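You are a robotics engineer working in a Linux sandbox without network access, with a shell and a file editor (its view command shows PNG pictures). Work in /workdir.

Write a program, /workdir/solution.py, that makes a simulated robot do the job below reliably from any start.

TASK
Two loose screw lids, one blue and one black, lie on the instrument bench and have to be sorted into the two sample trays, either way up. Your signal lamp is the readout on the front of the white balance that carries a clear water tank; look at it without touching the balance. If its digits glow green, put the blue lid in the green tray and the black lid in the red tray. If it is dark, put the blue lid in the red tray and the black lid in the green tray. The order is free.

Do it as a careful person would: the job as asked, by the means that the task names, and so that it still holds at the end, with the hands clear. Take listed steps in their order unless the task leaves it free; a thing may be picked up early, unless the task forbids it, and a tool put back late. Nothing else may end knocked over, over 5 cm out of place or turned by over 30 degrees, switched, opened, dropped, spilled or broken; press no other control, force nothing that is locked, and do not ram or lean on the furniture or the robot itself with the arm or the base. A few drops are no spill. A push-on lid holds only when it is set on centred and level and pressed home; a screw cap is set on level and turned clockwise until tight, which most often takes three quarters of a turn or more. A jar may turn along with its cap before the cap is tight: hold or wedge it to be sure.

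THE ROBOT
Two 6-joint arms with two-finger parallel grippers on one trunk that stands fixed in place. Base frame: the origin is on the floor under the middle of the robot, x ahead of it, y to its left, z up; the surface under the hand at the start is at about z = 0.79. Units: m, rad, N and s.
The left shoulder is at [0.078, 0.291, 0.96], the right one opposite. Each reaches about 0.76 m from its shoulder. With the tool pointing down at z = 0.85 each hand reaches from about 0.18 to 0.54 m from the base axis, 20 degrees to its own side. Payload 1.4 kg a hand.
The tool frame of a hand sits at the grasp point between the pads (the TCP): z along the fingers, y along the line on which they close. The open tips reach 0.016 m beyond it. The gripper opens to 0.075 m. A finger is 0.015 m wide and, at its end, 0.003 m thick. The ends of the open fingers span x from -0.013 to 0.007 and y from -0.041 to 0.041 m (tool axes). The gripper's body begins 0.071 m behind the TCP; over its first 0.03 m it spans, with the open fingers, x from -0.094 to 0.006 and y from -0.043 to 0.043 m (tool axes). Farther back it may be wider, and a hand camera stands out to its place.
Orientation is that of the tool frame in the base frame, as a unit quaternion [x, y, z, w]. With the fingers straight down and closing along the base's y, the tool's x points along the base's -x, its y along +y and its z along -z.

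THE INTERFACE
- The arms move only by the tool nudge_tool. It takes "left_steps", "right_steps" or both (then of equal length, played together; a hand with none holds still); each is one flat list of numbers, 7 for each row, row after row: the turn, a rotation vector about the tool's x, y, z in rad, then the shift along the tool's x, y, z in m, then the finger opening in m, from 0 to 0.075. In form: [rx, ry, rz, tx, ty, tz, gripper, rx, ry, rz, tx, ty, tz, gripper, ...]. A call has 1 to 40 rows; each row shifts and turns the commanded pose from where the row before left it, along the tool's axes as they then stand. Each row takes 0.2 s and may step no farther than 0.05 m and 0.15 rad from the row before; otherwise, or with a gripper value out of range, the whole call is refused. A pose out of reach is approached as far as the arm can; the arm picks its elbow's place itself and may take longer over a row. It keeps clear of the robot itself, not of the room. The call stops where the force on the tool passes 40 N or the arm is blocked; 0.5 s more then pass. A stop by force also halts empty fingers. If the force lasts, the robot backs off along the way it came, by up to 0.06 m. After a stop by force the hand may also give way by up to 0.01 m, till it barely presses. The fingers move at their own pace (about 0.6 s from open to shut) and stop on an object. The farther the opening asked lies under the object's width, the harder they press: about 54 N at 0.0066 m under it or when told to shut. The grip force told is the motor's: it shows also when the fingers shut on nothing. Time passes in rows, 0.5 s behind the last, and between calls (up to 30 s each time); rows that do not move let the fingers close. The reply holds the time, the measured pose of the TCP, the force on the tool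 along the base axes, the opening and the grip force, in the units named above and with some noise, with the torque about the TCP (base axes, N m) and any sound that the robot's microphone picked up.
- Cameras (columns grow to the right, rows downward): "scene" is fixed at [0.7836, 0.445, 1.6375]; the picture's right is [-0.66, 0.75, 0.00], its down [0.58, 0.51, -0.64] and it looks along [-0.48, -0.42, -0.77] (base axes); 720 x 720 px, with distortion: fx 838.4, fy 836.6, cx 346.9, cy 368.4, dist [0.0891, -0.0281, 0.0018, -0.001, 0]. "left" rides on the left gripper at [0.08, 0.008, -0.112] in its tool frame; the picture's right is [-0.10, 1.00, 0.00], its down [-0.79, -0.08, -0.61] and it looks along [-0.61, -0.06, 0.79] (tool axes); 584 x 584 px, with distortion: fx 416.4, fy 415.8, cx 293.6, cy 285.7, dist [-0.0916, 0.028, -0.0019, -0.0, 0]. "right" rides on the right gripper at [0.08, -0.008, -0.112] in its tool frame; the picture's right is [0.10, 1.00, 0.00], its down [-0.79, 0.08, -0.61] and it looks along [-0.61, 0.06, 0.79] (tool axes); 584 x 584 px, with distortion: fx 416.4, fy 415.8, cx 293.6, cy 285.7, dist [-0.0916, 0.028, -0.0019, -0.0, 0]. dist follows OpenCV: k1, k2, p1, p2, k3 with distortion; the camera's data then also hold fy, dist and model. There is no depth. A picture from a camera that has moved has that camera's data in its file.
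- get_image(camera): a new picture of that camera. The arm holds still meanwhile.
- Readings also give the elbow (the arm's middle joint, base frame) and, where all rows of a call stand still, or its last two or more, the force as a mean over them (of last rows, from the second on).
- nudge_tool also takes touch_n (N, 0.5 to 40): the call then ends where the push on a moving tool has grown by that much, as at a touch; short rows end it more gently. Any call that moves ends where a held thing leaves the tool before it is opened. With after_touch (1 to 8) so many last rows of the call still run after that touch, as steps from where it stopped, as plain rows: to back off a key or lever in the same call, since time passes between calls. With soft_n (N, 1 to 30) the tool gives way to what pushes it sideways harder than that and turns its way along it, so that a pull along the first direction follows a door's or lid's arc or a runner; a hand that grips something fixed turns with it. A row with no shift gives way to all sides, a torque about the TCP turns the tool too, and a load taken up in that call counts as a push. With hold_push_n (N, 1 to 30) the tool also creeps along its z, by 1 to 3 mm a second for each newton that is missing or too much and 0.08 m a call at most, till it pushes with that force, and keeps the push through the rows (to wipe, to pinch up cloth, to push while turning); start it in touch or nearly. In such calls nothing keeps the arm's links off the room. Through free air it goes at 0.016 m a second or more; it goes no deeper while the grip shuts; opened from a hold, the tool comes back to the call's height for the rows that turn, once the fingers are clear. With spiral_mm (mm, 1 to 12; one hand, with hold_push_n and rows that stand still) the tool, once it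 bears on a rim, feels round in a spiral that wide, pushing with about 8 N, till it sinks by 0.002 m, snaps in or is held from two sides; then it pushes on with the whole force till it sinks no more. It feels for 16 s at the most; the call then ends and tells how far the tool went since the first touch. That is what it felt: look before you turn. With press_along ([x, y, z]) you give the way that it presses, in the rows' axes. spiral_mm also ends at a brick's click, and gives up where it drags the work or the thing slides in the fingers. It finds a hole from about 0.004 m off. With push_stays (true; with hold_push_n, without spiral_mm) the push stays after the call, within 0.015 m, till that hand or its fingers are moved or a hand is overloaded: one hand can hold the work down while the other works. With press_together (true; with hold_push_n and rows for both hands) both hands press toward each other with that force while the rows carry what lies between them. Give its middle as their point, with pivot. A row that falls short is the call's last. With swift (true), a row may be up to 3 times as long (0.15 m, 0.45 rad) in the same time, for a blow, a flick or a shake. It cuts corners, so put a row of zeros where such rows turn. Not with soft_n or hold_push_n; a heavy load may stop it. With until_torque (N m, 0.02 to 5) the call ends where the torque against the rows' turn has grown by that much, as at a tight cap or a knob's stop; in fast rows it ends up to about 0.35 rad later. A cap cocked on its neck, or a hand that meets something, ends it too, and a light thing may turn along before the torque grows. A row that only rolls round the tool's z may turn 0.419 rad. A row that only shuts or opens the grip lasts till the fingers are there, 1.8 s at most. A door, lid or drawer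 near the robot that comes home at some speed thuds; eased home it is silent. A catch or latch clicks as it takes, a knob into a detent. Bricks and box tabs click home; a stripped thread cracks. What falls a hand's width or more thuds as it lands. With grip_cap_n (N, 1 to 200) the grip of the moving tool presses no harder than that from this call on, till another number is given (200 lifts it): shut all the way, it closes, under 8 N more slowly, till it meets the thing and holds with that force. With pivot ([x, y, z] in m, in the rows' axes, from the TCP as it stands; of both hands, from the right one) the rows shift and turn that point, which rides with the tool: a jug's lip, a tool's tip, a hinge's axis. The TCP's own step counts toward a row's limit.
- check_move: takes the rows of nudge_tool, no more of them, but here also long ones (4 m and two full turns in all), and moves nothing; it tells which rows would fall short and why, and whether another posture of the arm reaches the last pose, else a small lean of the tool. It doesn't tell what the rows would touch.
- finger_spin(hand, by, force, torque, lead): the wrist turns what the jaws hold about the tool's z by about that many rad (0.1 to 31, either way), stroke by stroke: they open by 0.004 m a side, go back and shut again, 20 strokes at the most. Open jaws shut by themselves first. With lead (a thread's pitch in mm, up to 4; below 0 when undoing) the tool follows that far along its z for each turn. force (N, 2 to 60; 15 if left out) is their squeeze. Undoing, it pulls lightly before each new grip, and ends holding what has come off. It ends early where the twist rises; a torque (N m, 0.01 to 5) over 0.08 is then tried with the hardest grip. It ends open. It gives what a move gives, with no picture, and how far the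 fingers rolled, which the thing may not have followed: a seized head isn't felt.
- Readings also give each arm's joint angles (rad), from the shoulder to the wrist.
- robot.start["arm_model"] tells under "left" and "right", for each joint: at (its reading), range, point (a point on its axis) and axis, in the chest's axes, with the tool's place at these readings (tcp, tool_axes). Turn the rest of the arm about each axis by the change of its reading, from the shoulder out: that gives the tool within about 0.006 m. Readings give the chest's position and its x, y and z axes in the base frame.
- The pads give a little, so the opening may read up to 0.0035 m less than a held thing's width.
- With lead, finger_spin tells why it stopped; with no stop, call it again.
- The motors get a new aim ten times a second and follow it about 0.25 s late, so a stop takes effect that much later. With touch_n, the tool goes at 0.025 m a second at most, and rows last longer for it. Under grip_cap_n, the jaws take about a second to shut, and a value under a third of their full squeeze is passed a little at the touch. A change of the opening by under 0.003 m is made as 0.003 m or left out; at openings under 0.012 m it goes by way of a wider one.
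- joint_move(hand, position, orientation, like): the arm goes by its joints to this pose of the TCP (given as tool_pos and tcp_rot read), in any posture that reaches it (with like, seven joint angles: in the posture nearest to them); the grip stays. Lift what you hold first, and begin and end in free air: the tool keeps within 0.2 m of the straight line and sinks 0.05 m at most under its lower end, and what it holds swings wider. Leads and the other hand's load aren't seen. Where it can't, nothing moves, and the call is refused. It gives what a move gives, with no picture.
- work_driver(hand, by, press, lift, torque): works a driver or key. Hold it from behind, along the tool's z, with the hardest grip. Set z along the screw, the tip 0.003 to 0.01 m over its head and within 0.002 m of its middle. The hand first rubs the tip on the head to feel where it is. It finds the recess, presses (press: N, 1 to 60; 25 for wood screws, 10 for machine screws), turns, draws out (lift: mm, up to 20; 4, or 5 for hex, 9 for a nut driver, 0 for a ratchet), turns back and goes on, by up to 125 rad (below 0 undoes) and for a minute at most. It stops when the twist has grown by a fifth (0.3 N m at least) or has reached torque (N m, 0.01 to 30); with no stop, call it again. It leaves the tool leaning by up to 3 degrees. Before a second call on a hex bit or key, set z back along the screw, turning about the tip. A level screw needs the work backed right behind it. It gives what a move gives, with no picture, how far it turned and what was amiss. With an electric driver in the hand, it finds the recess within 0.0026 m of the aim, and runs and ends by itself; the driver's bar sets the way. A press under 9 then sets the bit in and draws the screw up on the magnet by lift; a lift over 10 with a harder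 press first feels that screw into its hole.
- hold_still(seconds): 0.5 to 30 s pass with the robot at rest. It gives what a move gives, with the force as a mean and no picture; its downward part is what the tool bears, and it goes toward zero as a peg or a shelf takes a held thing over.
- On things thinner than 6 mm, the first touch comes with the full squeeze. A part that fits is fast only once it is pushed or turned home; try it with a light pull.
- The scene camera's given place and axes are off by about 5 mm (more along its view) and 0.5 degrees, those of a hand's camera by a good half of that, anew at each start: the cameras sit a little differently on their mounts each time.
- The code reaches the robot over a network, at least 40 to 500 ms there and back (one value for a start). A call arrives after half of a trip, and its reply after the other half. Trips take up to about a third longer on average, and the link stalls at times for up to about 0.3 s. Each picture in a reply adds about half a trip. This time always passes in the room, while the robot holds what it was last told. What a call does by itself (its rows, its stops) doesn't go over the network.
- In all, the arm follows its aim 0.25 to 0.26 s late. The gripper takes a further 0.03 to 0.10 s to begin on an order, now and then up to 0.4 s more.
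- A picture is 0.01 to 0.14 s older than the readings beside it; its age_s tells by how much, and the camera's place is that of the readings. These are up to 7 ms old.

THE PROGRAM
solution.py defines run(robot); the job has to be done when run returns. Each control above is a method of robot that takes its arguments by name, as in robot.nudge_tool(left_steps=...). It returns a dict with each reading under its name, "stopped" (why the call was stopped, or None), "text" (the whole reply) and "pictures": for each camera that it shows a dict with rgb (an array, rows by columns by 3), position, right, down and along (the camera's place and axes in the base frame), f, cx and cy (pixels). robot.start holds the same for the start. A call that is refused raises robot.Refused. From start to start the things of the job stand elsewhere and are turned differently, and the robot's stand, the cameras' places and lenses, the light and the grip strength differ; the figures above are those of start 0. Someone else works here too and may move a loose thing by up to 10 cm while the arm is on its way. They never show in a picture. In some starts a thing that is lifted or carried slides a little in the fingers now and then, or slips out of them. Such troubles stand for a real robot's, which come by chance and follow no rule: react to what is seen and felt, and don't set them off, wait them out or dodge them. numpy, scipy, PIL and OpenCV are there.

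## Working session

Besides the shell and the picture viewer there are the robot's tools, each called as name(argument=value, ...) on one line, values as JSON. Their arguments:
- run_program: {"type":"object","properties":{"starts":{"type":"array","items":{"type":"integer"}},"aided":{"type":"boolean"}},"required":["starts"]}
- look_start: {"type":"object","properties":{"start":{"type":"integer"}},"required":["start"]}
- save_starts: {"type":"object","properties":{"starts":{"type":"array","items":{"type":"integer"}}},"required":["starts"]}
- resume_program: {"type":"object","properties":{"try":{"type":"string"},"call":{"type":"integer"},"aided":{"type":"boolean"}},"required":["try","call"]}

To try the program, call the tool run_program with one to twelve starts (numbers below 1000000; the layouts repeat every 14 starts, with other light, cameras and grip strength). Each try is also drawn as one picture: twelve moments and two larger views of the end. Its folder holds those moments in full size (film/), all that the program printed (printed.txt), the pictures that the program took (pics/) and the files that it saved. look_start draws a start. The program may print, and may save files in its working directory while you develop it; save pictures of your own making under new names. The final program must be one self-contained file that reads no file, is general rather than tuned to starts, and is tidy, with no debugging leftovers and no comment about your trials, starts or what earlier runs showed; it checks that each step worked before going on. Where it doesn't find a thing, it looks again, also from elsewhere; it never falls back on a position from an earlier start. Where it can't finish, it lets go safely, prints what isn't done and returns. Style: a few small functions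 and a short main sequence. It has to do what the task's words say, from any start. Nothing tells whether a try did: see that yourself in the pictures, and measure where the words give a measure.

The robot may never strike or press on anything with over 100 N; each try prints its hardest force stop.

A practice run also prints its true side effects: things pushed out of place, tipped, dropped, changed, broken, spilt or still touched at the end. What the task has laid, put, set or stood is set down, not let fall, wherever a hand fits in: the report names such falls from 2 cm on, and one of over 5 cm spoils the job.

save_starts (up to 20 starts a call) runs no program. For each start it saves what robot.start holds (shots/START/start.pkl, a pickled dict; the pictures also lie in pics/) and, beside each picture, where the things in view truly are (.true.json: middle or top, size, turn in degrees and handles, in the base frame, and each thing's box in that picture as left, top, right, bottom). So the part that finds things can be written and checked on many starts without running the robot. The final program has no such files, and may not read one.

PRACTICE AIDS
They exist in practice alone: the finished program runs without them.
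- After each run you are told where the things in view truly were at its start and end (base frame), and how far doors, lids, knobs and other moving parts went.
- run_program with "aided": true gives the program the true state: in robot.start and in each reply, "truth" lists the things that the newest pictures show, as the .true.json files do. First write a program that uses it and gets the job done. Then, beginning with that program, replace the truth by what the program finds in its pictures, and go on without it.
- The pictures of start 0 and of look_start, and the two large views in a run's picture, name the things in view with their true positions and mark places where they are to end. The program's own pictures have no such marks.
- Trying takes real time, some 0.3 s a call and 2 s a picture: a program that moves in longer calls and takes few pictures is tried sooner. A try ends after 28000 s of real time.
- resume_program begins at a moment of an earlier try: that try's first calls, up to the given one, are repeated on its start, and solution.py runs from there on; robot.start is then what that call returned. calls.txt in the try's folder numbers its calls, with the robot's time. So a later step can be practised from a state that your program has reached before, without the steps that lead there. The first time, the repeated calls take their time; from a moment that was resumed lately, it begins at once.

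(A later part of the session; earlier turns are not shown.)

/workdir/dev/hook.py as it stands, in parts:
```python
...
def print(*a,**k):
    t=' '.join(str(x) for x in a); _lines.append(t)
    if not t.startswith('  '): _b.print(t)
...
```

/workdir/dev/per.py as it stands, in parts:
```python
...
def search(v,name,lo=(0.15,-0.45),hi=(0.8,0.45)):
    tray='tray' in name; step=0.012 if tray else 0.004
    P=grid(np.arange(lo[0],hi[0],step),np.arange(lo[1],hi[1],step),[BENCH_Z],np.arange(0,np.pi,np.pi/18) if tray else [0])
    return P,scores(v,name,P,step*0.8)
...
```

run_program(starts=[34,36,38,41], aided=true)

```text
start 34: the program ran to its end; ended at 186 s after 131 calls; force stops 0; side effects: none; picture: runs/016_start34/film.png
truly, at the start (base frame, m): cap middle [0.45, -0.07, 0.803], turned -90.0 degrees; tray pass top [0.663, -0.012, 0.794], turned 128.0 degrees; lid middle [0.44, 0.06, 0.798], turned -90.0 degrees; tray hold top [0.467, 0.277, 0.794], turned -116.0 degrees; sample tray middle [0.467, 0.277, 0.807], turned -116.0 degrees; density balance enter button middle [0.586, -0.318, 0.839], slid to -0.0 (shut 0.0, open 0.003); density balance zero button middle [0.586, -0.288, 0.839], slid to -0.0 (shut 0.0, open 0.003); density balance power button middle [0.586, -0.262, 0.839], slid to -0.0 (shut 0.0, open 0.003); fifth instrument bench drawer middle [0.471, 0.145, 0.619], slid to 0.0 (shut 0.0, open 0.36); sixth instrument bench drawer middle [0.471, -0.265, 0.619], slid to 0.0 (shut 0.0, open 0.36); cleaner bottle middle [0.655, 0.358, 0.874], turned -88.0 degrees
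truly, at the end (base frame, m): cap middle [0.654, -0.009, 0.807], turned -80.0 degrees; tray pass top [0.663, -0.012, 0.794], turned 128.0 degrees; lid middle [0.475, 0.283, 0.802], turned -78.0 degrees; tray hold top [0.469, 0.278, 0.794], turned -116.0 degrees; sample tray middle [0.469, 0.278, 0.807], turned -116.0 degrees; density balance enter button middle [0.586, -0.318, 0.839], slid to -0.0 (shut 0.0, open 0.003); density balance zero button middle [0.586, -0.288, 0.839], slid to -0.0 (shut 0.0, open 0.003); density balance power button middle [0.586, -0.262, 0.839], slid to -0.0 (shut 0.0, open 0.003); hard rubber durometer lever middle [0.636, 0.48, 1.097], turned to 0.5 degrees (shut 0.0, open 70.0); cleaner bottle middle [0.655, 0.358, 0.874], turned -88.0 degrees; hard rubber durometer head middle [0.615, 0.54, 1.13], slid to 0.0003 (shut 0.0, open 0.036); sixth instrument bench drawer middle [0.471, -0.265, 0.619], slid to 0.0 (shut 0.0, open 0.36)
truly, parts that move: density balance enter button slides from 0 (shut) to 3 (open) mm: -0 at the start, -0 to -0 on the way, -0 at the end; density balance zero button slides from 0 (shut) to 3 (open) mm: -0 at the start, -0 to -0 on the way, -0 at the end; density balance power button slides from 0 (shut) to 3 (open) mm: -0 at the start, -0 to -0 on the way, -0 at the end; fifth instrument bench drawer slides from 0 (shut) to 360 (open) mm: 0 at the start, 0 to 0 on the way, 0 at the end; sixth instrument bench drawer slides from 0 (shut) to 360 (open) mm: 0 at the start, 0 to 0 on the way, 0 at the end; hard rubber durometer power button slides from 0 (shut) to 3 (open) mm: -0 at the start, -0 to -0 on the way, -0 at the end; hard rubber durometer lever turns from 0 (shut) to 70 (open) degrees: 0.5 at the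 start, 0.5 to 0.5 on the way, 0.5 at the end; hard rubber durometer head slides from 0 (shut) to 36 (open) mm: 0.3 at the start, 0.3 to 0.3 on the way, 0.3 at the end
The readout glows.
TEST: set blue lid outside red tray [0.332 0.208 0.79 ] gap 13
Trying again: test
TEST: set black lid inside red tray [0.488 0.291 0.794] gap 12
Trying again: test
The blue lid is in the green tray.
The black lid is in the red tray.

start 36: the program ran to its end; ended at 171 s after 134 calls; force stops 0; side effects: none; picture: runs/016_start36/film.png
truly, at the start (base frame, m): cap middle [0.4, -0.12, 0.803], turned -90.0 degrees; tray pass top [0.663, -0.03, 0.794], turned 156.0 degrees; lid middle [0.39, 0.01, 0.798], turned -90.0 degrees; tray hold top [0.41, 0.182, 0.794], turned 94.0 degrees; sample tray middle [0.41, 0.182, 0.807], turned 94.0 degrees; density balance power button middle [0.536, -0.312, 0.839], slid to -0.0 (shut 0.0, open 0.003); cleaner bottle middle [0.577, 0.236, 0.874], turned 46.0 degrees; density balance zero button middle [0.536, -0.338, 0.839], slid to -0.0 (shut 0.0, open 0.003); density balance enter button middle [0.536, -0.368, 0.839], slid to -0.0 (shut 0.0, open 0.003); fifth instrument bench drawer middle [0.421, 0.095, 0.619], slid to 0.0 (shut 0.0, open 0.36); water tank middle [0.66, -0.29, 0.897], turned -90.0 degrees; density balance middle [0.645, -0.29, 0.893], turned -90.0 degrees; sixth instrument bench drawer middle [0.421, -0.315, 0.619], slid to 0.0 (shut 0.0, open 0.36); sample tray middle [0.663, -0.03, 0.807], turned 156.0 degrees; hard rubber durometer power button middle [0.55, 0.432, 0.837], slid to -0.0 (shut 0.0, open 0.003); gauge block middle [0.68, 0.24, 0.795], turned -90.0 degrees
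truly, at the end (base frame, m): cap middle [0.661, -0.01, 0.807], turned -84.0 degrees; tray pass top [0.664, -0.03, 0.794], turned 156.0 degrees; lid middle [0.411, 0.186, 0.802], turned -51.0 degrees; tray hold top [0.41, 0.182, 0.794], turned 94.0 degrees; sample tray middle [0.41, 0.182, 0.807], turned 94.0 degrees; density balance power button middle [0.536, -0.312, 0.839], slid to -0.0 (shut 0.0, open 0.003); density balance zero button middle [0.536, -0.338, 0.839], slid to -0.0 (shut 0.0, open 0.003); density balance enter button middle [0.536, -0.368, 0.839], slid to -0.0 (shut 0.0, open 0.003); hard rubber durometer lever middle [0.586, 0.43, 1.097], turned to 0.5 degrees (shut 0.0, open 70.0); cleaner bottle middle [0.577, 0.236, 0.874], turned 46.0 degrees; hard rubber durometer power button middle [0.55, 0.432, 0.837], slid to -0.0 (shut 0.0, open 0.003); hard rubber durometer head middle [0.565, 0.49, 1.13], slid to 0.0003 (shut 0.0, open 0.036); water tank middle [0.66, -0.29, 0.897], turned -90.0 degrees; hard rubber durometer middle [0.6, 0.49, 0.955], turned -90.0 degrees; sixth instrument bench drawer middle [0.421, -0.315, 0.619], slid to 0.0 (shut 0.0, open 0.36); density balance middle [0.645, -0.29, 0.893], turned -90.0 degrees
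truly, parts that move: density balance power button slides from 0 (shut) to 3 (open) mm: -0 at the start, -0 to -0 on the way, -0 at the end; density balance zero button slides from 0 (shut) to 3 (open) mm: -0 at the start, -0 to -0 on the way, -0 at the end; density balance enter button slides from 0 (shut) to 3 (open) mm: -0 at the start, -0 to -0 on the way, -0 at the end; fifth instrument bench drawer slides from 0 (shut) to 360 (open) mm: 0 at the start, 0 to 0 on the way, 0 at the end; sixth instrument bench drawer slides from 0 (shut) to 360 (open) mm: 0 at the start, 0 to 0 on the way, 0 at the end; hard rubber durometer power button slides from 0 (shut) to 3 (open) mm: -0 at the start, -0 to -0 on the way, -0 at the end; hard rubber durometer lever turns from 0 (shut) to 70 (open) degrees: 0.5 at the start, 0.5 to 0.5 on the way, 0.5 at the end; hard rubber durometer head slides from 0 (shut) to 36 (open) mm: 0.3 at the start, 0.3 to 0.3 on the way, 0.3 at the end
The readout glows.
TEST: set blue lid outside green tray [ 0.54  -0.078  0.79 ] gap 11
Trying again: test
TEST: set black lid outside red tray [0.511 0.086 0.79 ] gap 9
Trying again: test
The blue lid is in the green tray.
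The black lid is in the red tray.

start 38: the program ran to its end; ended at 416 s after 297 calls; force stops 0; side effects: none; picture: runs/016_start38/film.png
truly, at the start (base frame, m): cap middle [0.4, -0.17, 0.803], turned -90.0 degrees; tray pass top [0.585, -0.085, 0.794], turned -115.0 degrees; lid middle [0.39, -0.04, 0.798], turned -90.0 degrees; tray hold top [0.37, 0.152, 0.794], turned 43.0 degrees; sample tray middle [0.37, 0.152, 0.807], turned 43.0 degrees; density balance power button middle [0.536, -0.362, 0.839], slid to -0.0 (shut 0.0, open 0.003); sample tray middle [0.585, -0.085, 0.807], turned -115.0 degrees; density balance zero button middle [0.536, -0.388, 0.839], slid to -0.0 (shut 0.0, open 0.003); density balance enter button middle [0.536, -0.418, 0.839], slid to -0.0 (shut 0.0, open 0.003); fifth instrument bench drawer middle [0.421, 0.045, 0.619], slid to 0.0 (shut 0.0, open 0.36); water tank middle [0.66, -0.34, 0.897], turned -90.0 degrees; density balance middle [0.645, -0.34, 0.893], turned -90.0 degrees; sixth instrument bench drawer middle [0.421, -0.365, 0.619], slid to 0.0 (shut 0.0, open 0.36)
truly, at the end (base frame, m): cap middle [0.616, -0.105, 0.807], turned -58.0 degrees; tray pass top [0.589, -0.087, 0.794], turned -116.0 degrees; lid middle [0.366, 0.157, 0.802], turned 76.0 degrees; tray hold top [0.377, 0.153, 0.794], turned 44.0 degrees; sample tray middle [0.377, 0.153, 0.807], turned 44.0 degrees; density balance power button middle [0.536, -0.362, 0.839], slid to -0.0 (shut 0.0, open 0.003); density balance zero button middle [0.536, -0.388, 0.839], slid to -0.0 (shut 0.0, open 0.003); hard rubber durometer lever middle [0.586, 0.38, 1.097], turned to 0.5 degrees (shut 0.0, open 70.0);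 density balance enter button middle [0.536, -0.418, 0.839], slid to -0.0 (shut 0.0, open 0.003); hard rubber durometer head middle [0.565, 0.44, 1.13], slid to 0.0003 (shut 0.0, open 0.036); hard rubber durometer power button middle [0.55, 0.382, 0.837], slid to -0.0 (shut 0.0, open 0.003); hard rubber durometer middle [0.6, 0.44, 0.955], turned -90.0 degrees; water tank middle [0.66, -0.34, 0.897], turned -90.0 degrees; sixth instrument bench drawer middle [0.421, -0.365, 0.619], slid to 0.0 (shut 0.0, open 0.36); density balance middle [0.645, -0.34, 0.893], turned -90.0 degrees; sample tray middle [0.589, -0.087, 0.807], turned -116.0 degrees
truly, parts that move: density balance power button slides from 0 (shut) to 3 (open) mm: -0 at the start, -0 to -0 on the way, -0 at the end; density balance zero button slides from 0 (shut) to 3 (open) mm: -0 at the start, -0 to -0 on the way, -0 at the end; density balance enter button slides from 0 (shut) to 3 (open) mm: -0 at the start, -0 to -0 on the way, -0 at the end; fifth instrument bench drawer slides from 0 (shut) to 360 (open) mm: 0 at the start, 0 to 0 on the way, 0 at the end; sixth instrument bench drawer slides from 0 (shut) to 360 (open) mm: 0 at the start, 0 to 0 on the way, 0 at the end; hard rubber durometer lever turns from 0 (shut) to 70 (open) degrees: 0.5 at the start, 0.5 to 0.5 on the way, 0.5 at the end; hard rubber durometer head slides from 0 (shut) to 36 (open) mm: 0.3 at the start, 0.3 to 0.3 on the way, 0.3 at the end; hard rubber durometer power button slides from 0 (shut) to 3 (open) mm: -0 at the start, -0 to -0 on the way, -0 at the end
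The readout glows.
TEST: set blue lid inside red tray [0.341 0.167 0.794] gap 6
Trying again: test
Trying again: the black lid is not between the fingers
Trying again: could not get the fingers round the black lid
Trying again: the black lid is not between the fingers
The blue lid is in the green tray.
The black lid is in the red tray.

start 41: the program ran to its end; ended at 197 s after 141 calls; force stops 0; side effects: none; picture: runs/016_start41/film.png
truly, at the start (base frame, m): cap middle [0.45, -0.12, 0.803], turned -90.0 degrees; tray pass top [0.667, -0.035, 0.794], turned 174.0 degrees; lid middle [0.44, 0.01, 0.798], turned -90.0 degrees; tray hold top [0.394, 0.159, 0.794], turned 56.0 degrees; sample tray middle [0.394, 0.159, 0.807], turned 56.0 degrees; cleaner bottle middle [0.583, 0.328, 0.874], turned -9.0 degrees; density balance enter button middle [0.586, -0.368, 0.839], slid to -0.0 (shut 0.0, open 0.003); density balance zero button middle [0.586, -0.338, 0.839], slid to -0.0 (shut 0.0, open 0.003); density balance power button middle [0.586, -0.312, 0.839], slid to -0.0 (shut 0.0, open 0.003); fifth instrument bench drawer middle [0.471, 0.095, 0.619], slid to 0.0 (shut 0.0, open 0.36); sample tray middle [0.667, -0.035, 0.807], turned 174.0 degrees
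truly, at the end (base frame, m): cap middle [0.663, -0.03, 0.807], turned -106.0 degrees; tray pass top [0.669, -0.034, 0.794], turned 174.0 degrees; lid middle [0.384, 0.13, 0.802], turned -93.0 degrees; tray hold top [0.394, 0.159, 0.794], turned 56.0 degrees; sample tray middle [0.394, 0.159, 0.807], turned 56.0 degrees; cleaner bottle middle [0.583, 0.328, 0.874], turned -9.0 degrees; density balance power button middle [0.586, -0.312, 0.839], slid to -0.0 (shut 0.0, open 0.003); density balance zero button middle [0.586, -0.338, 0.839], slid to -0.0 (shut 0.0, open 0.003); density balance enter button middle [0.586, -0.368, 0.839], slid to -0.0 (shut 0.0, open 0.003); hard rubber durometer lever middle [0.636, 0.43, 1.097], turned to 0.5 degrees (shut 0.0, open 70.0); hard rubber durometer power button middle [0.6, 0.432, 0.837], slid to -0.0 (shut 0.0, open 0.003); hard rubber durometer head middle [0.615, 0.49, 1.13], slid to 0.0003 (shut 0.0, open 0.036); sixth instrument bench drawer middle [0.471, -0.315, 0.619], slid to 0.0 (shut 0.0, open 0.36); hard rubber durometer middle [0.65, 0.49, 0.955], turned -90.0 degrees; water tank middle [0.71, -0.29, 0.897], turned -90.0 degrees
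truly, parts that move: density balance enter button slides from 0 (shut) to 3 (open) mm: -0 at the start, -0 to -0 on the way, -0 at the end; density balance zero button slides from 0 (shut) to 3 (open) mm: -0 at the start, -0 to -0 on the way, -0 at the end; density balance power button slides from 0 (shut) to 3 (open) mm: -0 at the start, -0 to -0 on the way, -0 at the end; fifth instrument bench drawer slides from 0 (shut) to 360 (open) mm: 0 at the start, 0 to 0 on the way, 0 at the end; sixth instrument bench drawer slides from 0 (shut) to 360 (open) mm: 0 at the start, 0 to 0 on the way, 0 at the end; hard rubber durometer lever turns from 0 (shut) to 70 (open) degrees: 0.5 at the start, 0.5 to 0.5 on the way, 0.5 at the end; hard rubber durometer head slides from 0 (shut) to 36 (open) mm: 0.3 at the start, 0.3 to 0.3 on the way, 0.3 at the end; hard rubber durometer power button slides from 0 (shut) to 3 (open) mm: -0 at the start, -0 to -0 on the way, -0 at the end
The readout glows.
TEST: set blue lid outside green tray [ 0.549 -0.073  0.79 ] gap 7
Trying again: test
TEST: set black lid outside green tray [ 0.554 -0.117  0.79 ] gap 13
Trying again: test
The blue lid is in the green tray.
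The black lid is in the red tray.
```

```bash
cd /workdir; ls runs | tail -4; awk '/TEST: set blue/{f=1} f' runs/016_start38/log.txt | cut -c1-165 | sed -E 's/ +/ /g' | grep -vE "^ plan" | awk '/black lid/ && /look/{g=1} g' | head -150
```

```text
016_start34
016_start36
016_start38
016_start41
 look right black lid None [ 0.3959 -0.0391 0.79 0. ] err mm [6 1 0] rel [-128. 72. -125.]
 #66 t=100.0 right rows=9 [0.5927, -0.0824, 0.8799] lean 35 w 0.0463 g 20.6 F [-10.5, -4.7, -2.4] 
 #67 t=102.3 right rows=8 [0.5984, -0.0788, 0.8322] lean 36 w 0.0463 g 20.9 F [-5.0, -2.4, 2.6] 
 #68 t=103.4 right rows=2 [0.5982, -0.0786, 0.8325] lean 36 w 0.0463 g 20.3 F [5.9, 2.5, 5.0] 
 #69 t=104.6 right rows=2 [0.5982, -0.0786, 0.8319] lean 36 w 0.0463 g 20.4 F [5.1, 2.5, 6.0] 
 #70 t=105.6 right rows=1 [0.5981, -0.079, 0.8327] lean 36 w 0.0463 g 21.0 F [-2.6, -0.8, 1.4] 
 lower -> 20.8 mm xy err [4. 1.]
 #71 t=107.2 right rows=4 [0.5887, -0.0823, 0.8661] lean 33 w 0.0461 g 23.1 F [-10.9, -5.2, -1.6] 
 #72 t=109.7 right rows=9 [0.5161, -0.1092, 0.9107] lean 29 w 0.0461 g 23.0 F [-1.1, -0.7, -2.6] 
 #73 t=110.8 right rows=1 [0.5185, -0.1116, 0.9196] lean 30 w 0.0461 g 24.0 F [11.4, 3.5, 1.4] 
 look right green tray 7 [ 0.5972 -0.0692 0.8106 1.0827] err mm [12 16 21] rel [ 76. 36. -104.]
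 look right black lid None [ 0.3959 -0.0391 0.79 0. ] err mm [6 1 0] rel [-125. 66. -124.]
 #75 t=114.2 right rows=9 [0.6028, -0.0772, 0.8938] lean 36 w 0.0459 g 22.0 F [-10.2, -5.2, -2.3] 
 #76 t=115.2 right rows=1 [0.6012, -0.0756, 0.8863] lean 36 w 0.0459 g 21.7 F [7.3, 2.6, 0.9] 
 #77 t=116.2 right rows=1 [0.5974, -0.074, 0.8772] lean 34 w 0.0459 g 22.4 F [-12.7, -6.6, -2.1] 
 #78 t=118.3 right rows=7 [0.6013, -0.0726, 0.8336] lean 36 w 0.0459 g 21.9 F [3.7, 2.1, 4.8] 
 #79 t=119.4 right rows=2 [0.6014, -0.0729, 0.8333] lean 36 w 0.0459 g 21.9 F [5.8, 3.4, 5.9] 
 #80 t=120.5 right rows=2 [0.6018, -0.0739, 0.8332] lean 36 w 0.0459 g 22.1 F [-0.5, 1.1, 4.9] 
 #81 t=121.5 right rows=1 [0.5992, -0.0746, 0.8337] lean 35 w 0.0459 g 21.5 F [-8.6, -4.0, 1.4] 
 lower -> 22.1 mm xy err [0. 0.]
 #82 t=123.0 right rows=4 [0.5959, -0.0769, 0.873] lean 34 w 0.0459 g 22.3 F [-6.8, -1.8, 0.0] 
 #83 t=126.2 right rows=12 [0.517, -0.1067, 0.9151] lean 25 w 0.0459 g 22.1 F [-4.4, -1.1, -1.9] 
 look right green tray 16 [ 0.6068 -0.0816 0.8147 0.9657] err mm [22 3 25] rel [ 89. 19. -94.]
 look right black lid None [ 0.3959 -0.0391 0.79 0. ] err mm [6 1 0] rel [-122. 62. -119.]
 #85 t=130.2 right rows=12 [0.6026, -0.1001, 0.8801] lean 35 w 0.0458 g 21.9 F [-7.3, -4.2, 0.4] 
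 #86 t=132.6 right rows=8 [0.6056, -0.0942, 0.8335] lean 35 w 0.0458 g 22.1 F [-2.2, -1.8, 3.4] 
 #87 t=133.7 right rows=2 [0.6053, -0.0946, 0.8331] lean 36 w 0.0458 g 22.3 F [-5.6, -3.5, 4.3] 
 #88 t=134.8 right rows=2 [0.6056, -0.0945, 0.8326] lean 36 w 0.0458 g 21.9 F [1.0, 0.9, 6.2] 
 #89 t=135.7 right rows=1 [0.6054, -0.0945, 0.8339] lean 36 w 0.0459 g 21.9 F [3.1, 1.0, 1.9] 
 lower -> 21.5 mm xy err [3. 2.]
 #90 t=137.2 right rows=3 [0.6041, -0.0953, 0.8327] lean 36 w 0.0599 g 0.1 F [-5.4, -2.2, 2.5] 
 #91 t=138.7 right rows=4 [0.6019, -0.0971, 0.8729] lean 34 w 0.0599 g 0.0 F [-6.9, -3.4, -1.3] 
 #92 t=142.4 right rows=14 [0.2838, -0.3018, 1.0188] lean 24 w 0.0 g 45.7 F [3.7, -0.5, 1.9] 
 #93 t=145.6 left rows=12 [0.4675, 0.0201, 0.9183] lean 25 w 0.075 g 0.0 F [-8.7, 6.7, -2.2] 
 look left blue lid 33 [ 0.6253 -0.1093 0.7613 0. ] err mm [ 10 -5 -33] rel [ 153. -126. -151.]
 look left green tray 19 [ 0.5875 -0.0806 0.7716 1.1657] err mm [ 1 4 -18] rel [ 115. -97. -141.]
 in tray blue lid True edge -19 dz -10
 #95 t=149.5 left rows=12 [0.283, 0.3005, 1.015] lean 24 w 0.0 g 46.4 F [2.0, -1.8, 0.4] 
 note blue lid [ 0.62 -0.102] err mm [ 5 2 -4]; black lid [ 0.396 -0.039] err mm [6 1 0]; green tray [ 0.591 -0.084] err mm [5 1 0]; red tray [0.378 0.153] err mm
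 #99 t=158.5 left rows=13 [0.3899, -0.0371, 0.8849] lean 15 w 0.075 g 0.0 F [-6.6, 8.7, -1.5] 
 #100 t=159.4 left rows=1 [0.3923, -0.0359, 0.8784] lean 15 w 0.075 g 0.0 F [-7.4, 6.4, -1.4] 
 look left black lid 15 [ 0.3881 -0.0269 0.7902 0. ] err mm [-2 13 0] rel [ -8. 12. -81.]
 #102 t=161.1 left rows=1 [0.3851, -0.0217, 0.8413] lean 13 w 0.075 g 0.1 F [4.7, -6.1, -1.0] 
 #103 t=162.0 left rows=1 [0.3857, -0.0232, 0.8564] lean 16 w 0.075 g 0.0 F [4.5, -4.5, 0.6] 
 look left black lid 4 [ 0.3908 -0.03 0.7841 0. ] err mm [ 1 10 -6] rel [ 2. -3. -65.]
 #105 t=164.6 left rows=6 [0.3893, -0.0271, 0.8214] lean 16 w 0.075 g 0.0 F [3.0, -3.8, 0.6] 
 #106 t=165.7 left rows=2 [0.3865, -0.0261, 0.8148] lean 15 w 0.075 g 0.1 F [-3.0, 4.3, 0.5] 
 #107 t=166.9 left rows=2 [0.3886, -0.0285, 0.8089] lean 15 w 0.075 g 0.1 F [-0.7, 0.8, 1.1] 
 #108 t=168.0 left rows=2 [0.388, -0.0268, 0.8059] lean 15 w 0.075 g 0.1 F [-0.8, 1.2, 1.9] 
 #109 t=169.2 left rows=2 [0.3882, -0.0271, 0.8053] lean 15 w 0.0749 g 0.0 F [3.2, -2.6, 4.7] 
 #110 t=170.3 left rows=2 [0.3872, -0.0276, 0.8049] lean 15 w 0.0749 g 0.1 F [2.3, -1.9, 8.0] 
 #111 t=171.3 left rows=1 [0.3874, -0.0273, 0.8053] lean 15 w 0.075 g 0.0 F [2.5, -2.1, 2.7] 
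 lower -> 3.6 mm xy err [ 0. -1.]
 look left black lid 11 [ 0.3977 -0.0383 0.7777 0. ] err mm [ 8 2 -12] rel [ 7. -7. -21.]
 #113 t=173.2 left rows=2 [0.3878, -0.0282, 0.806] lean 13 w 0.075 g 0.0 F [-7.9, 9.2, 2.1] 
 #114 t=174.5 left rows=3 [0.3879, -0.0291, 0.8062] lean 13 w 0.0749 g 0.0 F [0.1, 1.2, 5.0] 
 #115 t=175.8 left rows=3 [0.3881, -0.0295, 0.8057] lean 13 w 0.0749 g 0.0 F [-2.8, 4.5, 9.4] 
 #116 t=176.8 left rows=1 [0.3881, -0.0294, 0.8062] lean 13 w 0.0749 g 0.1 F [-2.6, 3.9, 5.3] 
 lower -> 10.7 mm xy err [-6. 5.]
 look left black lid 2 [ 0.3958 -0.0368 0.7802 0. ] err mm [ 6 3 -10] rel [ 4. -4. -19.]
 #118 t=182.1 left rows=3 [0.404, -0.0457, 0.8041] lean 18 w 0.0 g 14.1 F [-1.6, 3.0, 0.5] 
 #119 t=183.9 left rows=3 [0.4173, -0.0323, 0.8069] lean 19 w 0.0748 g 0.0 F [3.0, 2.0, 2.9] 
 #120 t=185.8 left rows=6 [0.4065, -0.0385, 0.863] lean 16 w 0.075 g 0.0 F [-0.7, 1.4, -2.8] 
 #121 t=186.8 left rows=1 [0.3963, -0.0359, 0.8751] lean 16 w 0.075 g 0.1 F [2.8, -2.6, -1.4] 
 #122 t=187.7 left rows=1 [0.3894, -0.0329, 0.8709] lean 15 w 0.075 g 0.0 F [-5.4, 6.6, -1.4] 
 look left black lid 24 [ 0.3762 -0.0233 0.7872 0. ] err mm [-2 10 -3] rel [-17. 13. -77.]
 #124 t=189.2 left rows=1 [0.3712, -0.0208, 0.8701] lean 14 w 0.075 g 0.0 F [6.4, -5.2, 0.1] 
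 look left black lid 1 [ 0.3758 -0.0227 0.7866 0. ] err mm [-2 10 -3] rel [ 1. 2. -77.]
 #126 t=190.8 left rows=1 [0.3718, -0.0215, 0.8556] lean 16 w 0.075 g 0.0 F [3.6, -3.3, 1.5] 
 #127 t=192.0 left rows=1 [0.3721, -0.0192, 0.8503] lean 16 w 0.075 g 0.0 F [-4.8, 4.4, 1.0] 
 look left black lid 2 [ 0.3781 -0.0233 0.7843 0. ] err mm [ 0 10 -6] rel [ 3. -1. -59.]
 #129 t=194.3 left rows=5 [0.3754, -0.021, 0.8155] lean 15 w 0.075 g 0.0 F [2.7, -1.5, 0.9] 
 #130 t=195.5 left rows=2 [0.3748, -0.02, 0.81] lean 15 w 0.075 g 0.1 F [0.2, 0.5, 2.3] 
 #131 t=196.6 left rows=2 [0.374, -0.0189, 0.8056] lean 15 w 0.075 g 0.1 F [-2.7, 1.4, 2.7] 
 #132 t=197.7 left rows=2 [0.3742, -0.0191, 0.8049] lean 15 w 0.0749 g 0.1 F [0.2, -0.5, 5.4] 
 #133 t=198.8 left rows=2 [0.3737, -0.0198, 0.8046] lean 15 w 0.0749 g 0.0 F [-0.7, 1.3, 8.3] 
 #134 t=199.8 left rows=1 [0.3732, -0.0203, 0.805] lean 15 w 0.0749 g 0.0 F [-2.6, 2.2, 3.7] 
 lower -> 3.0 mm xy err [-1. -1.]
 look left black lid 9 [ 0.3849 -0.0291 0.7793 0. ] err mm [ 7 4 -11] rel [ 8. -5. -19.]
 #136 t=201.6 left rows=2 [0.3745, -0.02, 0.8058] lean 13 w 0.075 g 0.0 F [-5.1, 6.0, 1.8] 
 #137 t=202.9 left rows=3 [0.3761, -0.0198, 0.8056] lean 13 w 0.075 g 0.0 F [-0.5, 1.7, 6.8] 
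 #138 t=204.3 left rows=3 [0.3757, -0.0208, 0.8053] lean 13 w 0.0749 g 0.0 F [-4.6, 4.5, 9.0] 
 #139 t=205.2 left rows=1 [0.3744, -0.0217, 0.8057] lean 13 w 0.0749 g 0.1 F [-4.7, 5.7, 5.4] 
 lower -> 8.8 mm xy err [-7. 4.]
 look left black lid 1 [ 0.3858 -0.0288 0.7798 0. ] err mm [ 8 4 -10] rel [ 8. -4. -19.]
 #141 t=207.0 left rows=2 [0.3983, -0.037, 0.8066] lean 19 w 0.075 g 0.1 F [-2.7, 3.9, 1.7] 
 #142 t=208.9 left rows=6 [0.3977, -0.0362, 0.8049] lean 19 w 0.075 g 0.1 F [0.5, -0.6, 1.8] 
 #143 t=210.7 left rows=5 [0.3943, -0.0354, 0.8046] lean 19 w 0.0749 g 0.0 F [7.9, -6.8, 0.7] 
 #144 t=211.6 left rows=1 [0.3906, -0.031, 0.805] lean 17 w 0.0749 g 0.1 F [0.0, 0.0, -0.2] 
 lower -> 7.5 mm xy err [ 8. -6.]
 look left black lid 3 [ 0.3831 -0.0271 0.7811 0. ] err mm [ 5 6 -9] rel [-11. 8. -17.]
 #146 t=214.2 left rows=6 [0.3764, -0.0171, 0.8711] lean 11 w 0.075 g 0.1 F [0.7, 0.0, -2.6] 
 #147 t=215.1 left rows=1 [0.3827, -0.0264, 0.8726] lean 15 w 0.075 g 0.1 F [8.2, -6.7, 0.3] 
 #148 t=216.1 left rows=1 [0.3783, -0.022, 0.8673] lean 15 w 0.075 g 0.1 F [6.1, -4.0, 0.8] 
 look left black lid 8 [ 0.3764 -0.0229 0.7861 0. ] err mm [-2 10 -4] rel [ -5. 3. -74.]
 #150 t=217.7 left rows=1 [0.3742, -0.0196, 0.8495] lean 15 w 0.075 g 0.0 F [-0.7, 0.9, 0.5] 
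 look left black lid 2 [ 0.3774 -0.0245 0.7842 0. ] err mm [-1 9 -6] rel [ -0. -1. -58.]
 #152 t=220.0 left rows=5 [0.3758, -0.0246, 0.823] lean 16 w 0.075 g 0.1 F [0.6, 0.6, 1.8] 
 #153 t=221.2 left rows=2 [0.3729, -0.0218, 0.8156] lean 15 w 0.075 g 0.0 F [-2.3, 2.1, 0.6] 
 #154 t=222.3 left rows=2 [0.3745, -0.0222, 0.8114] lean 15 w 0.075 g 0.0 F [0.6, 0.7, 1.8] 
 #155 t=223.4 left rows=2 [0.374, -0.0199, 0.8058] lean 15 w 0.075 g 0.1 F [0.8, -2.3, 3.1] 
 #156 t=224.6 left rows=2 [0.3734, -0.0204, 0.8053] lean 15 w 0.0749 g 0.0 F [1.9, -1.2, 5.5] 
 #157 t=225.7 left rows=2 [0.3735, -0.0205, 0.805] lean 15 w 0.0749 g 0.1 F [-1.4, 2.8, 6.2] 
 #158 t=226.6 left rows=1 [0.3735, -0.0205, 0.8055] lean 15 w 0.0749 g 0.0 F [-2.3, 2.9, 1.1] 
 lower -> 3.5 mm xy err [-0. 0.]
 look left black lid 9 [ 0.3853 -0.0289 0.7787 0. ] err mm [ 7 4 -11] rel [ 8. -5. -20.]
 #160 t=228.4 left rows=2 [0.3745, -0.0204, 0.8057] lean 14 w 0.075 g 0.1 F [-4.9, 4.7, 2.4] 
 #161 t=229.8 left rows=3 [0.3752, -0.0208, 0.8057] lean 13 w 0.075 g 0.0 F [-7.1, 6.6, 4.4] 
 #162 t=231.1 left rows=3 [0.3754, -0.0212, 0.8054] lean 13 w 0.0749 g 0.1 F [-2.9, 3.9, 9.6] 
 #163 t=232.1 left rows=1 [0.3755, -0.021, 0.8058] lean 13 w 0.075 g 0.0 F [-2.8, 2.9, 6.8] 
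 lower -> 9.4 mm xy err [-6. 4.]
 look left black lid 1 [ 0.3864 -0.0281 0.7799 0. ] err mm [ 8 5 -10] rel [ 8. -4. -19.]
 #165 t=233.8 left rows=2 [0.3757, -0.0211, 0.8057] lean 14 w 0.075 g 0.5 F [-0.3, -0.4, 7.4] 
 #166 t=235.3 left rows=3 [0.3763, -0.0216, 0.8053] lean 14 w 0.075 g 0.1 F [-4.5, 4.2, 8.5] 
 #167 t=236.6 left rows=3 [0.3768, -0.022, 0.8051] lean 14 w 0.075 g 0.1 F [-10.5, 7.3, 10.2] 
 #168 t=237.5 left rows=1 [0.3769, -0.0221, 0.8056] lean 14 w 0.075 g 0.2 F [-6.8, 4.8, 6.7] 
 lower -> 8.0 mm xy err [-6. 2.]
 look left black lid 1 [ 0.387 -0.0285 0.7798 0. ] err mm [ 9 4 -10] rel [ 7. -3. -19.]
 #170 t=242.9 left rows=3 [0.4154, -0.0438, 0.8051] lean 23 w 0.0 g 11.8 F [-2.8, 2.2, 0.5] 
 #171 t=244.7 left rows=3 [0.4155, -0.0437, 0.8051] lean 23 w 0.075 g 0.2 F [-3.0, 2.6, 0.4] 
 #172 t=246.6 left rows=6 [0.4146, -0.0413, 0.8714] lean 22 w 0.075 g 0.2 F [-0.7, -0.3, -1.8] 
 #173 t=247.8 left rows=2 [0.3891, -0.0262, 0.8723] lean 16 w 0.075 g 0.0 F [1.7, -1.5, -0.3] 
 #174 t=248.7 left rows=1 [0.3824, -0.0259, 0.8688] lean 15 w 0.075 g 0.0 F [5.1, -4.7, 1.3] 
 look left black lid 12 [ 0.3761 -0.0229 0.7875 0. ] err mm [-2 10 -3] rel [-10. 7. -74.]
 #176 t=250.3 left rows=1 [0.3698, -0.0168, 0.8475] lean 15 w 0.075 g 0.0 F [5.8, -4.3, 0.4] 
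 look left black lid 3 [ 0.3777 -0.025 0.7838 0. ] err mm [ 0 8 -6] rel [ 5. -5. -57.]
 #178 t=252.8 left rows=5 [0.3759, -0.0258, 0.8239] lean 16 w 0.075 g 0.0 F [-2.1, 3.6, 2.1] 
 #179 t=253.9 left rows=2 [0.3742, -0.0224, 0.8178] lean 15 w 0.075 g 0.0 F [0.3, 0.2, 1.7] 
 #180 t=255.1 left rows=2 [0.3729, -0.0206, 0.8098] lean 15 w 0.075 g 0.1 F [-4.1, 5.1, 0.6] 
 #181 t=256.2 left rows=2 [0.3737, -0.0209, 0.8055] lean 15 w 0.075 g 0.0 F [-1.9, 3.0, 3.3] 
 #182 t=257.3 left rows=2 [0.3746, -0.0204, 0.8052] lean 15 w 0.075 g 0.1 F [-3.6, 4.1, 3.5] 
 #183 t=258.5 left rows=2 [0.3741, -0.0208, 0.8052] lean 15 w 0.0749 g 0.2 F [-3.0, 3.6, 6.8] 
 #184 t=259.4 left rows=1 [0.3745, -0.0204, 0.8056] lean 15 w 0.075 g 0.0 F [-4.1, 3.2, 3.4] 
 lower -> 4.1 mm xy err [0. 1.]
 look left black lid 9 [ 0.3858 -0.0293 0.7786 0. ] err mm [ 8 4 -11] rel [ 8. -5. -20.]
 #186 t=261.2 left rows=2 [0.376, -0.0212, 0.8057] lean 13 w 0.075 g 0.2 F [-7.1, 6.8, 1.4] 
 #187 t=262.6 left rows=3 [0.3798, -0.0247, 0.8051] lean 14 w 0.075 g 0.0 F [-4.6, 3.9, 6.3] 
 #188 t=263.7 left rows=2 [0.3799, -0.0249, 0.8049] lean 14 w 0.075 g 0.2 F [-6.0, 5.1, 8.0] 
 #189 t=264.6 left rows=1 [0.3798, -0.0249, 0.8053] lean 14 w 0.075 g 0.0 F [-2.1, 1.6, 5.0] 
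 lower -> 9.0 mm xy err [-3. 1.]
 look left black lid 1 [ 0.3859 -0.0278 0.7804 0. ] err mm [ 8 5 -10] rel [ 3. 1. -18.]
 #191 t=268.6 left rows=3 [0.3919, -0.0348, 0.8043] lean 18 w 0.0357 g 20.3 F [-2.0, 2.5, 1.6] 
 #192 t=270.5 left rows=6 [0.3878, -0.0308, 0.8708] lean 16 w 0.0356 g 24.0 F [1.1, -1.6, -3.8] 
 #193 t=273.1 left rows=6 [0.5149, -0.0423, 0.8925] lean 34 w 0.0036 g 0.1 F [-1.3, 0.1, -1.0] stopped in row 5 (left hand): the held thing left the tool; the comma
Trying again: the black lid is not between the fingers
 #194 t=276.8 left rows=15 [0.2834, 0.3045, 1.0128] lean 24 w 0.0 g 45.6 F [0.1, -2.1, -3.8] 
 #195 t=277.7 left rows=1 [0.2857, 0.3037, 1.0194] lean 25 w 0.0 g 45.9 F [0.1, -1.4, -2.5] 
 note blue lid [ 0.62 -0.102] err mm [ 5 2 -4]; black lid [ 0.501 -0.036] err mm [-15 0 8] tilt 89; green tray [ 0.591 -0.084] err mm [5 1 0]; red tray [0.378
 #199 t=287.3 left rows=15 [0.4964, -0.0347, 0.8916] lean 26 w 0.0748 g 0.0 F [-7.8, 7.1, -1.6] 
 #200 t=288.2 left rows=1 [0.4952, -0.034, 0.8785] lean 25 w 0.0748 g 0.1 F [-7.6, 5.9, -0.7] 
```

View /workdir/runs/016_start38/film.png

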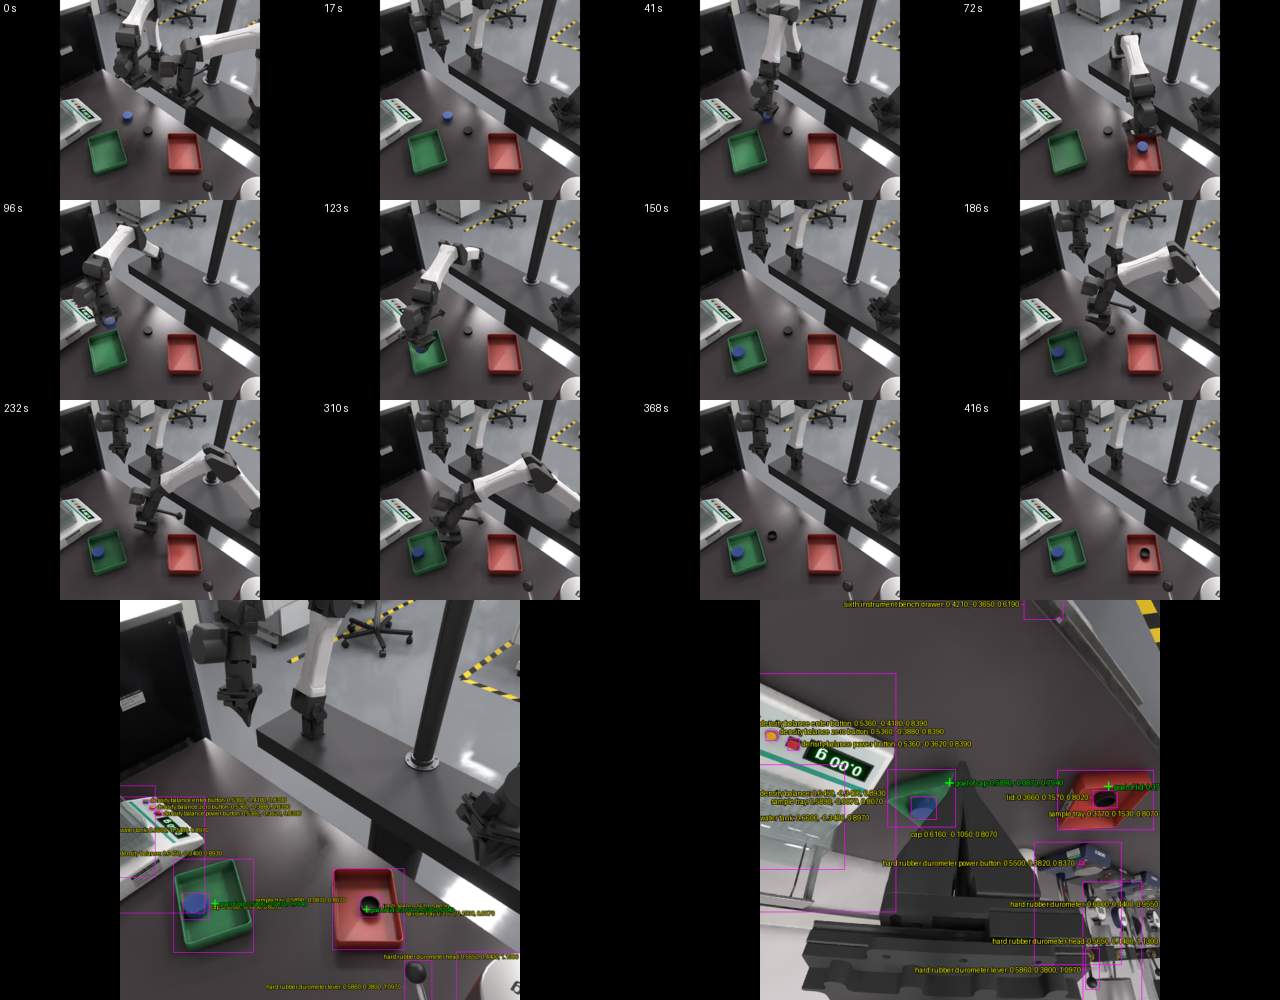

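```bash
cd /workdir; cat > dev/st1.py <<'E'
import re,glob,collections,sys,numpy as np
np.set_printoptions(suppress=True,precision=1,linewidth=200)
D=collections.defaultdict(list); again=collections.Counter(); rel=collections.defaultdict(list)
for f in sorted(glob.glob('runs/*/log.txt')):
    if f[5:8]<sys.argv[1]: continue
    L=open(f).read().split('\n'); prevlook=None; n=0
    for i,l in enumerate(L):
        m=re.match(r'\s+look (\w+) (blue|black) lid (\d+) \[([^\]]+)\].*rel \[([^\]]+)\]',l)
        if m and L[i-1].startswith('  lower'):
            r=np.array(m.group(5).split(),float); s=float(L[i-1].split()[2]); lean=float(re.search(r'lean (\d+)',L[i-2]).group(1))
            nominal=-(8*np.cos(np.radians(lean))+10*np.sin(np.radians(lean)))
            nxt=re.search(r' w ([0-9.]+)',L[i+1]); closed=bool(nxt) and float(nxt.group(1))<0.06
            D[m.group(2)].append((r[2]-nominal,s,float(m.group(3)),np.hypot(*r[:2]),closed))
        m=re.match(r'\s+lower -> (\S+) mm',l)
        if m and re.search(r' g (1\d|2\d)\.',L[i-1]): rel[f.split('/')[1]].append(float(m.group(1)))
for k,v in D.items():
    v=np.array(v); print(k,len(v),'closed at once',v[:,4].mean().round(2))
    for j,n in enumerate(('fit z - felt z','short','moved','xy off')): print('  ',n,np.percentile(v[:,j],[0,5,25,50,75,95,100]))
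a=np.concatenate(list(rel.values())); print('release short',np.percentile(a,[0,5,25,50,75,95,100]))
E
python dev/st1.py 009
```

```text
blue 58 closed at once 0.97
   fit z - felt z [-9.7 -8.5 -5.7 -2.7  0.8  1.9  2.5]
   short [-4.3 -3.4 -1.8  1.1  4.2  6.9  7.8]
   moved [0. 0. 2. 3. 4. 6. 7.]
   xy off [0.  1.  2.  3.1 4.4 5.9 9.8]
black 70 closed at once 0.83
   fit z - felt z [-14.7 -10.7  -8.7  -5.9  -3.7  -0.4   2.3]
   short [-17.7  -4.5   0.9   2.9   6.2  10.   10.8]
   moved [  1.    1.    2.2   5.    6.    9.5 148. ]
   xy off [  1.4   1.7   2.8   5.4   6.7   9.7 147.8]
release short [-11.9  -3.5   0.8   5.4  10.3  17.   22.1]
```

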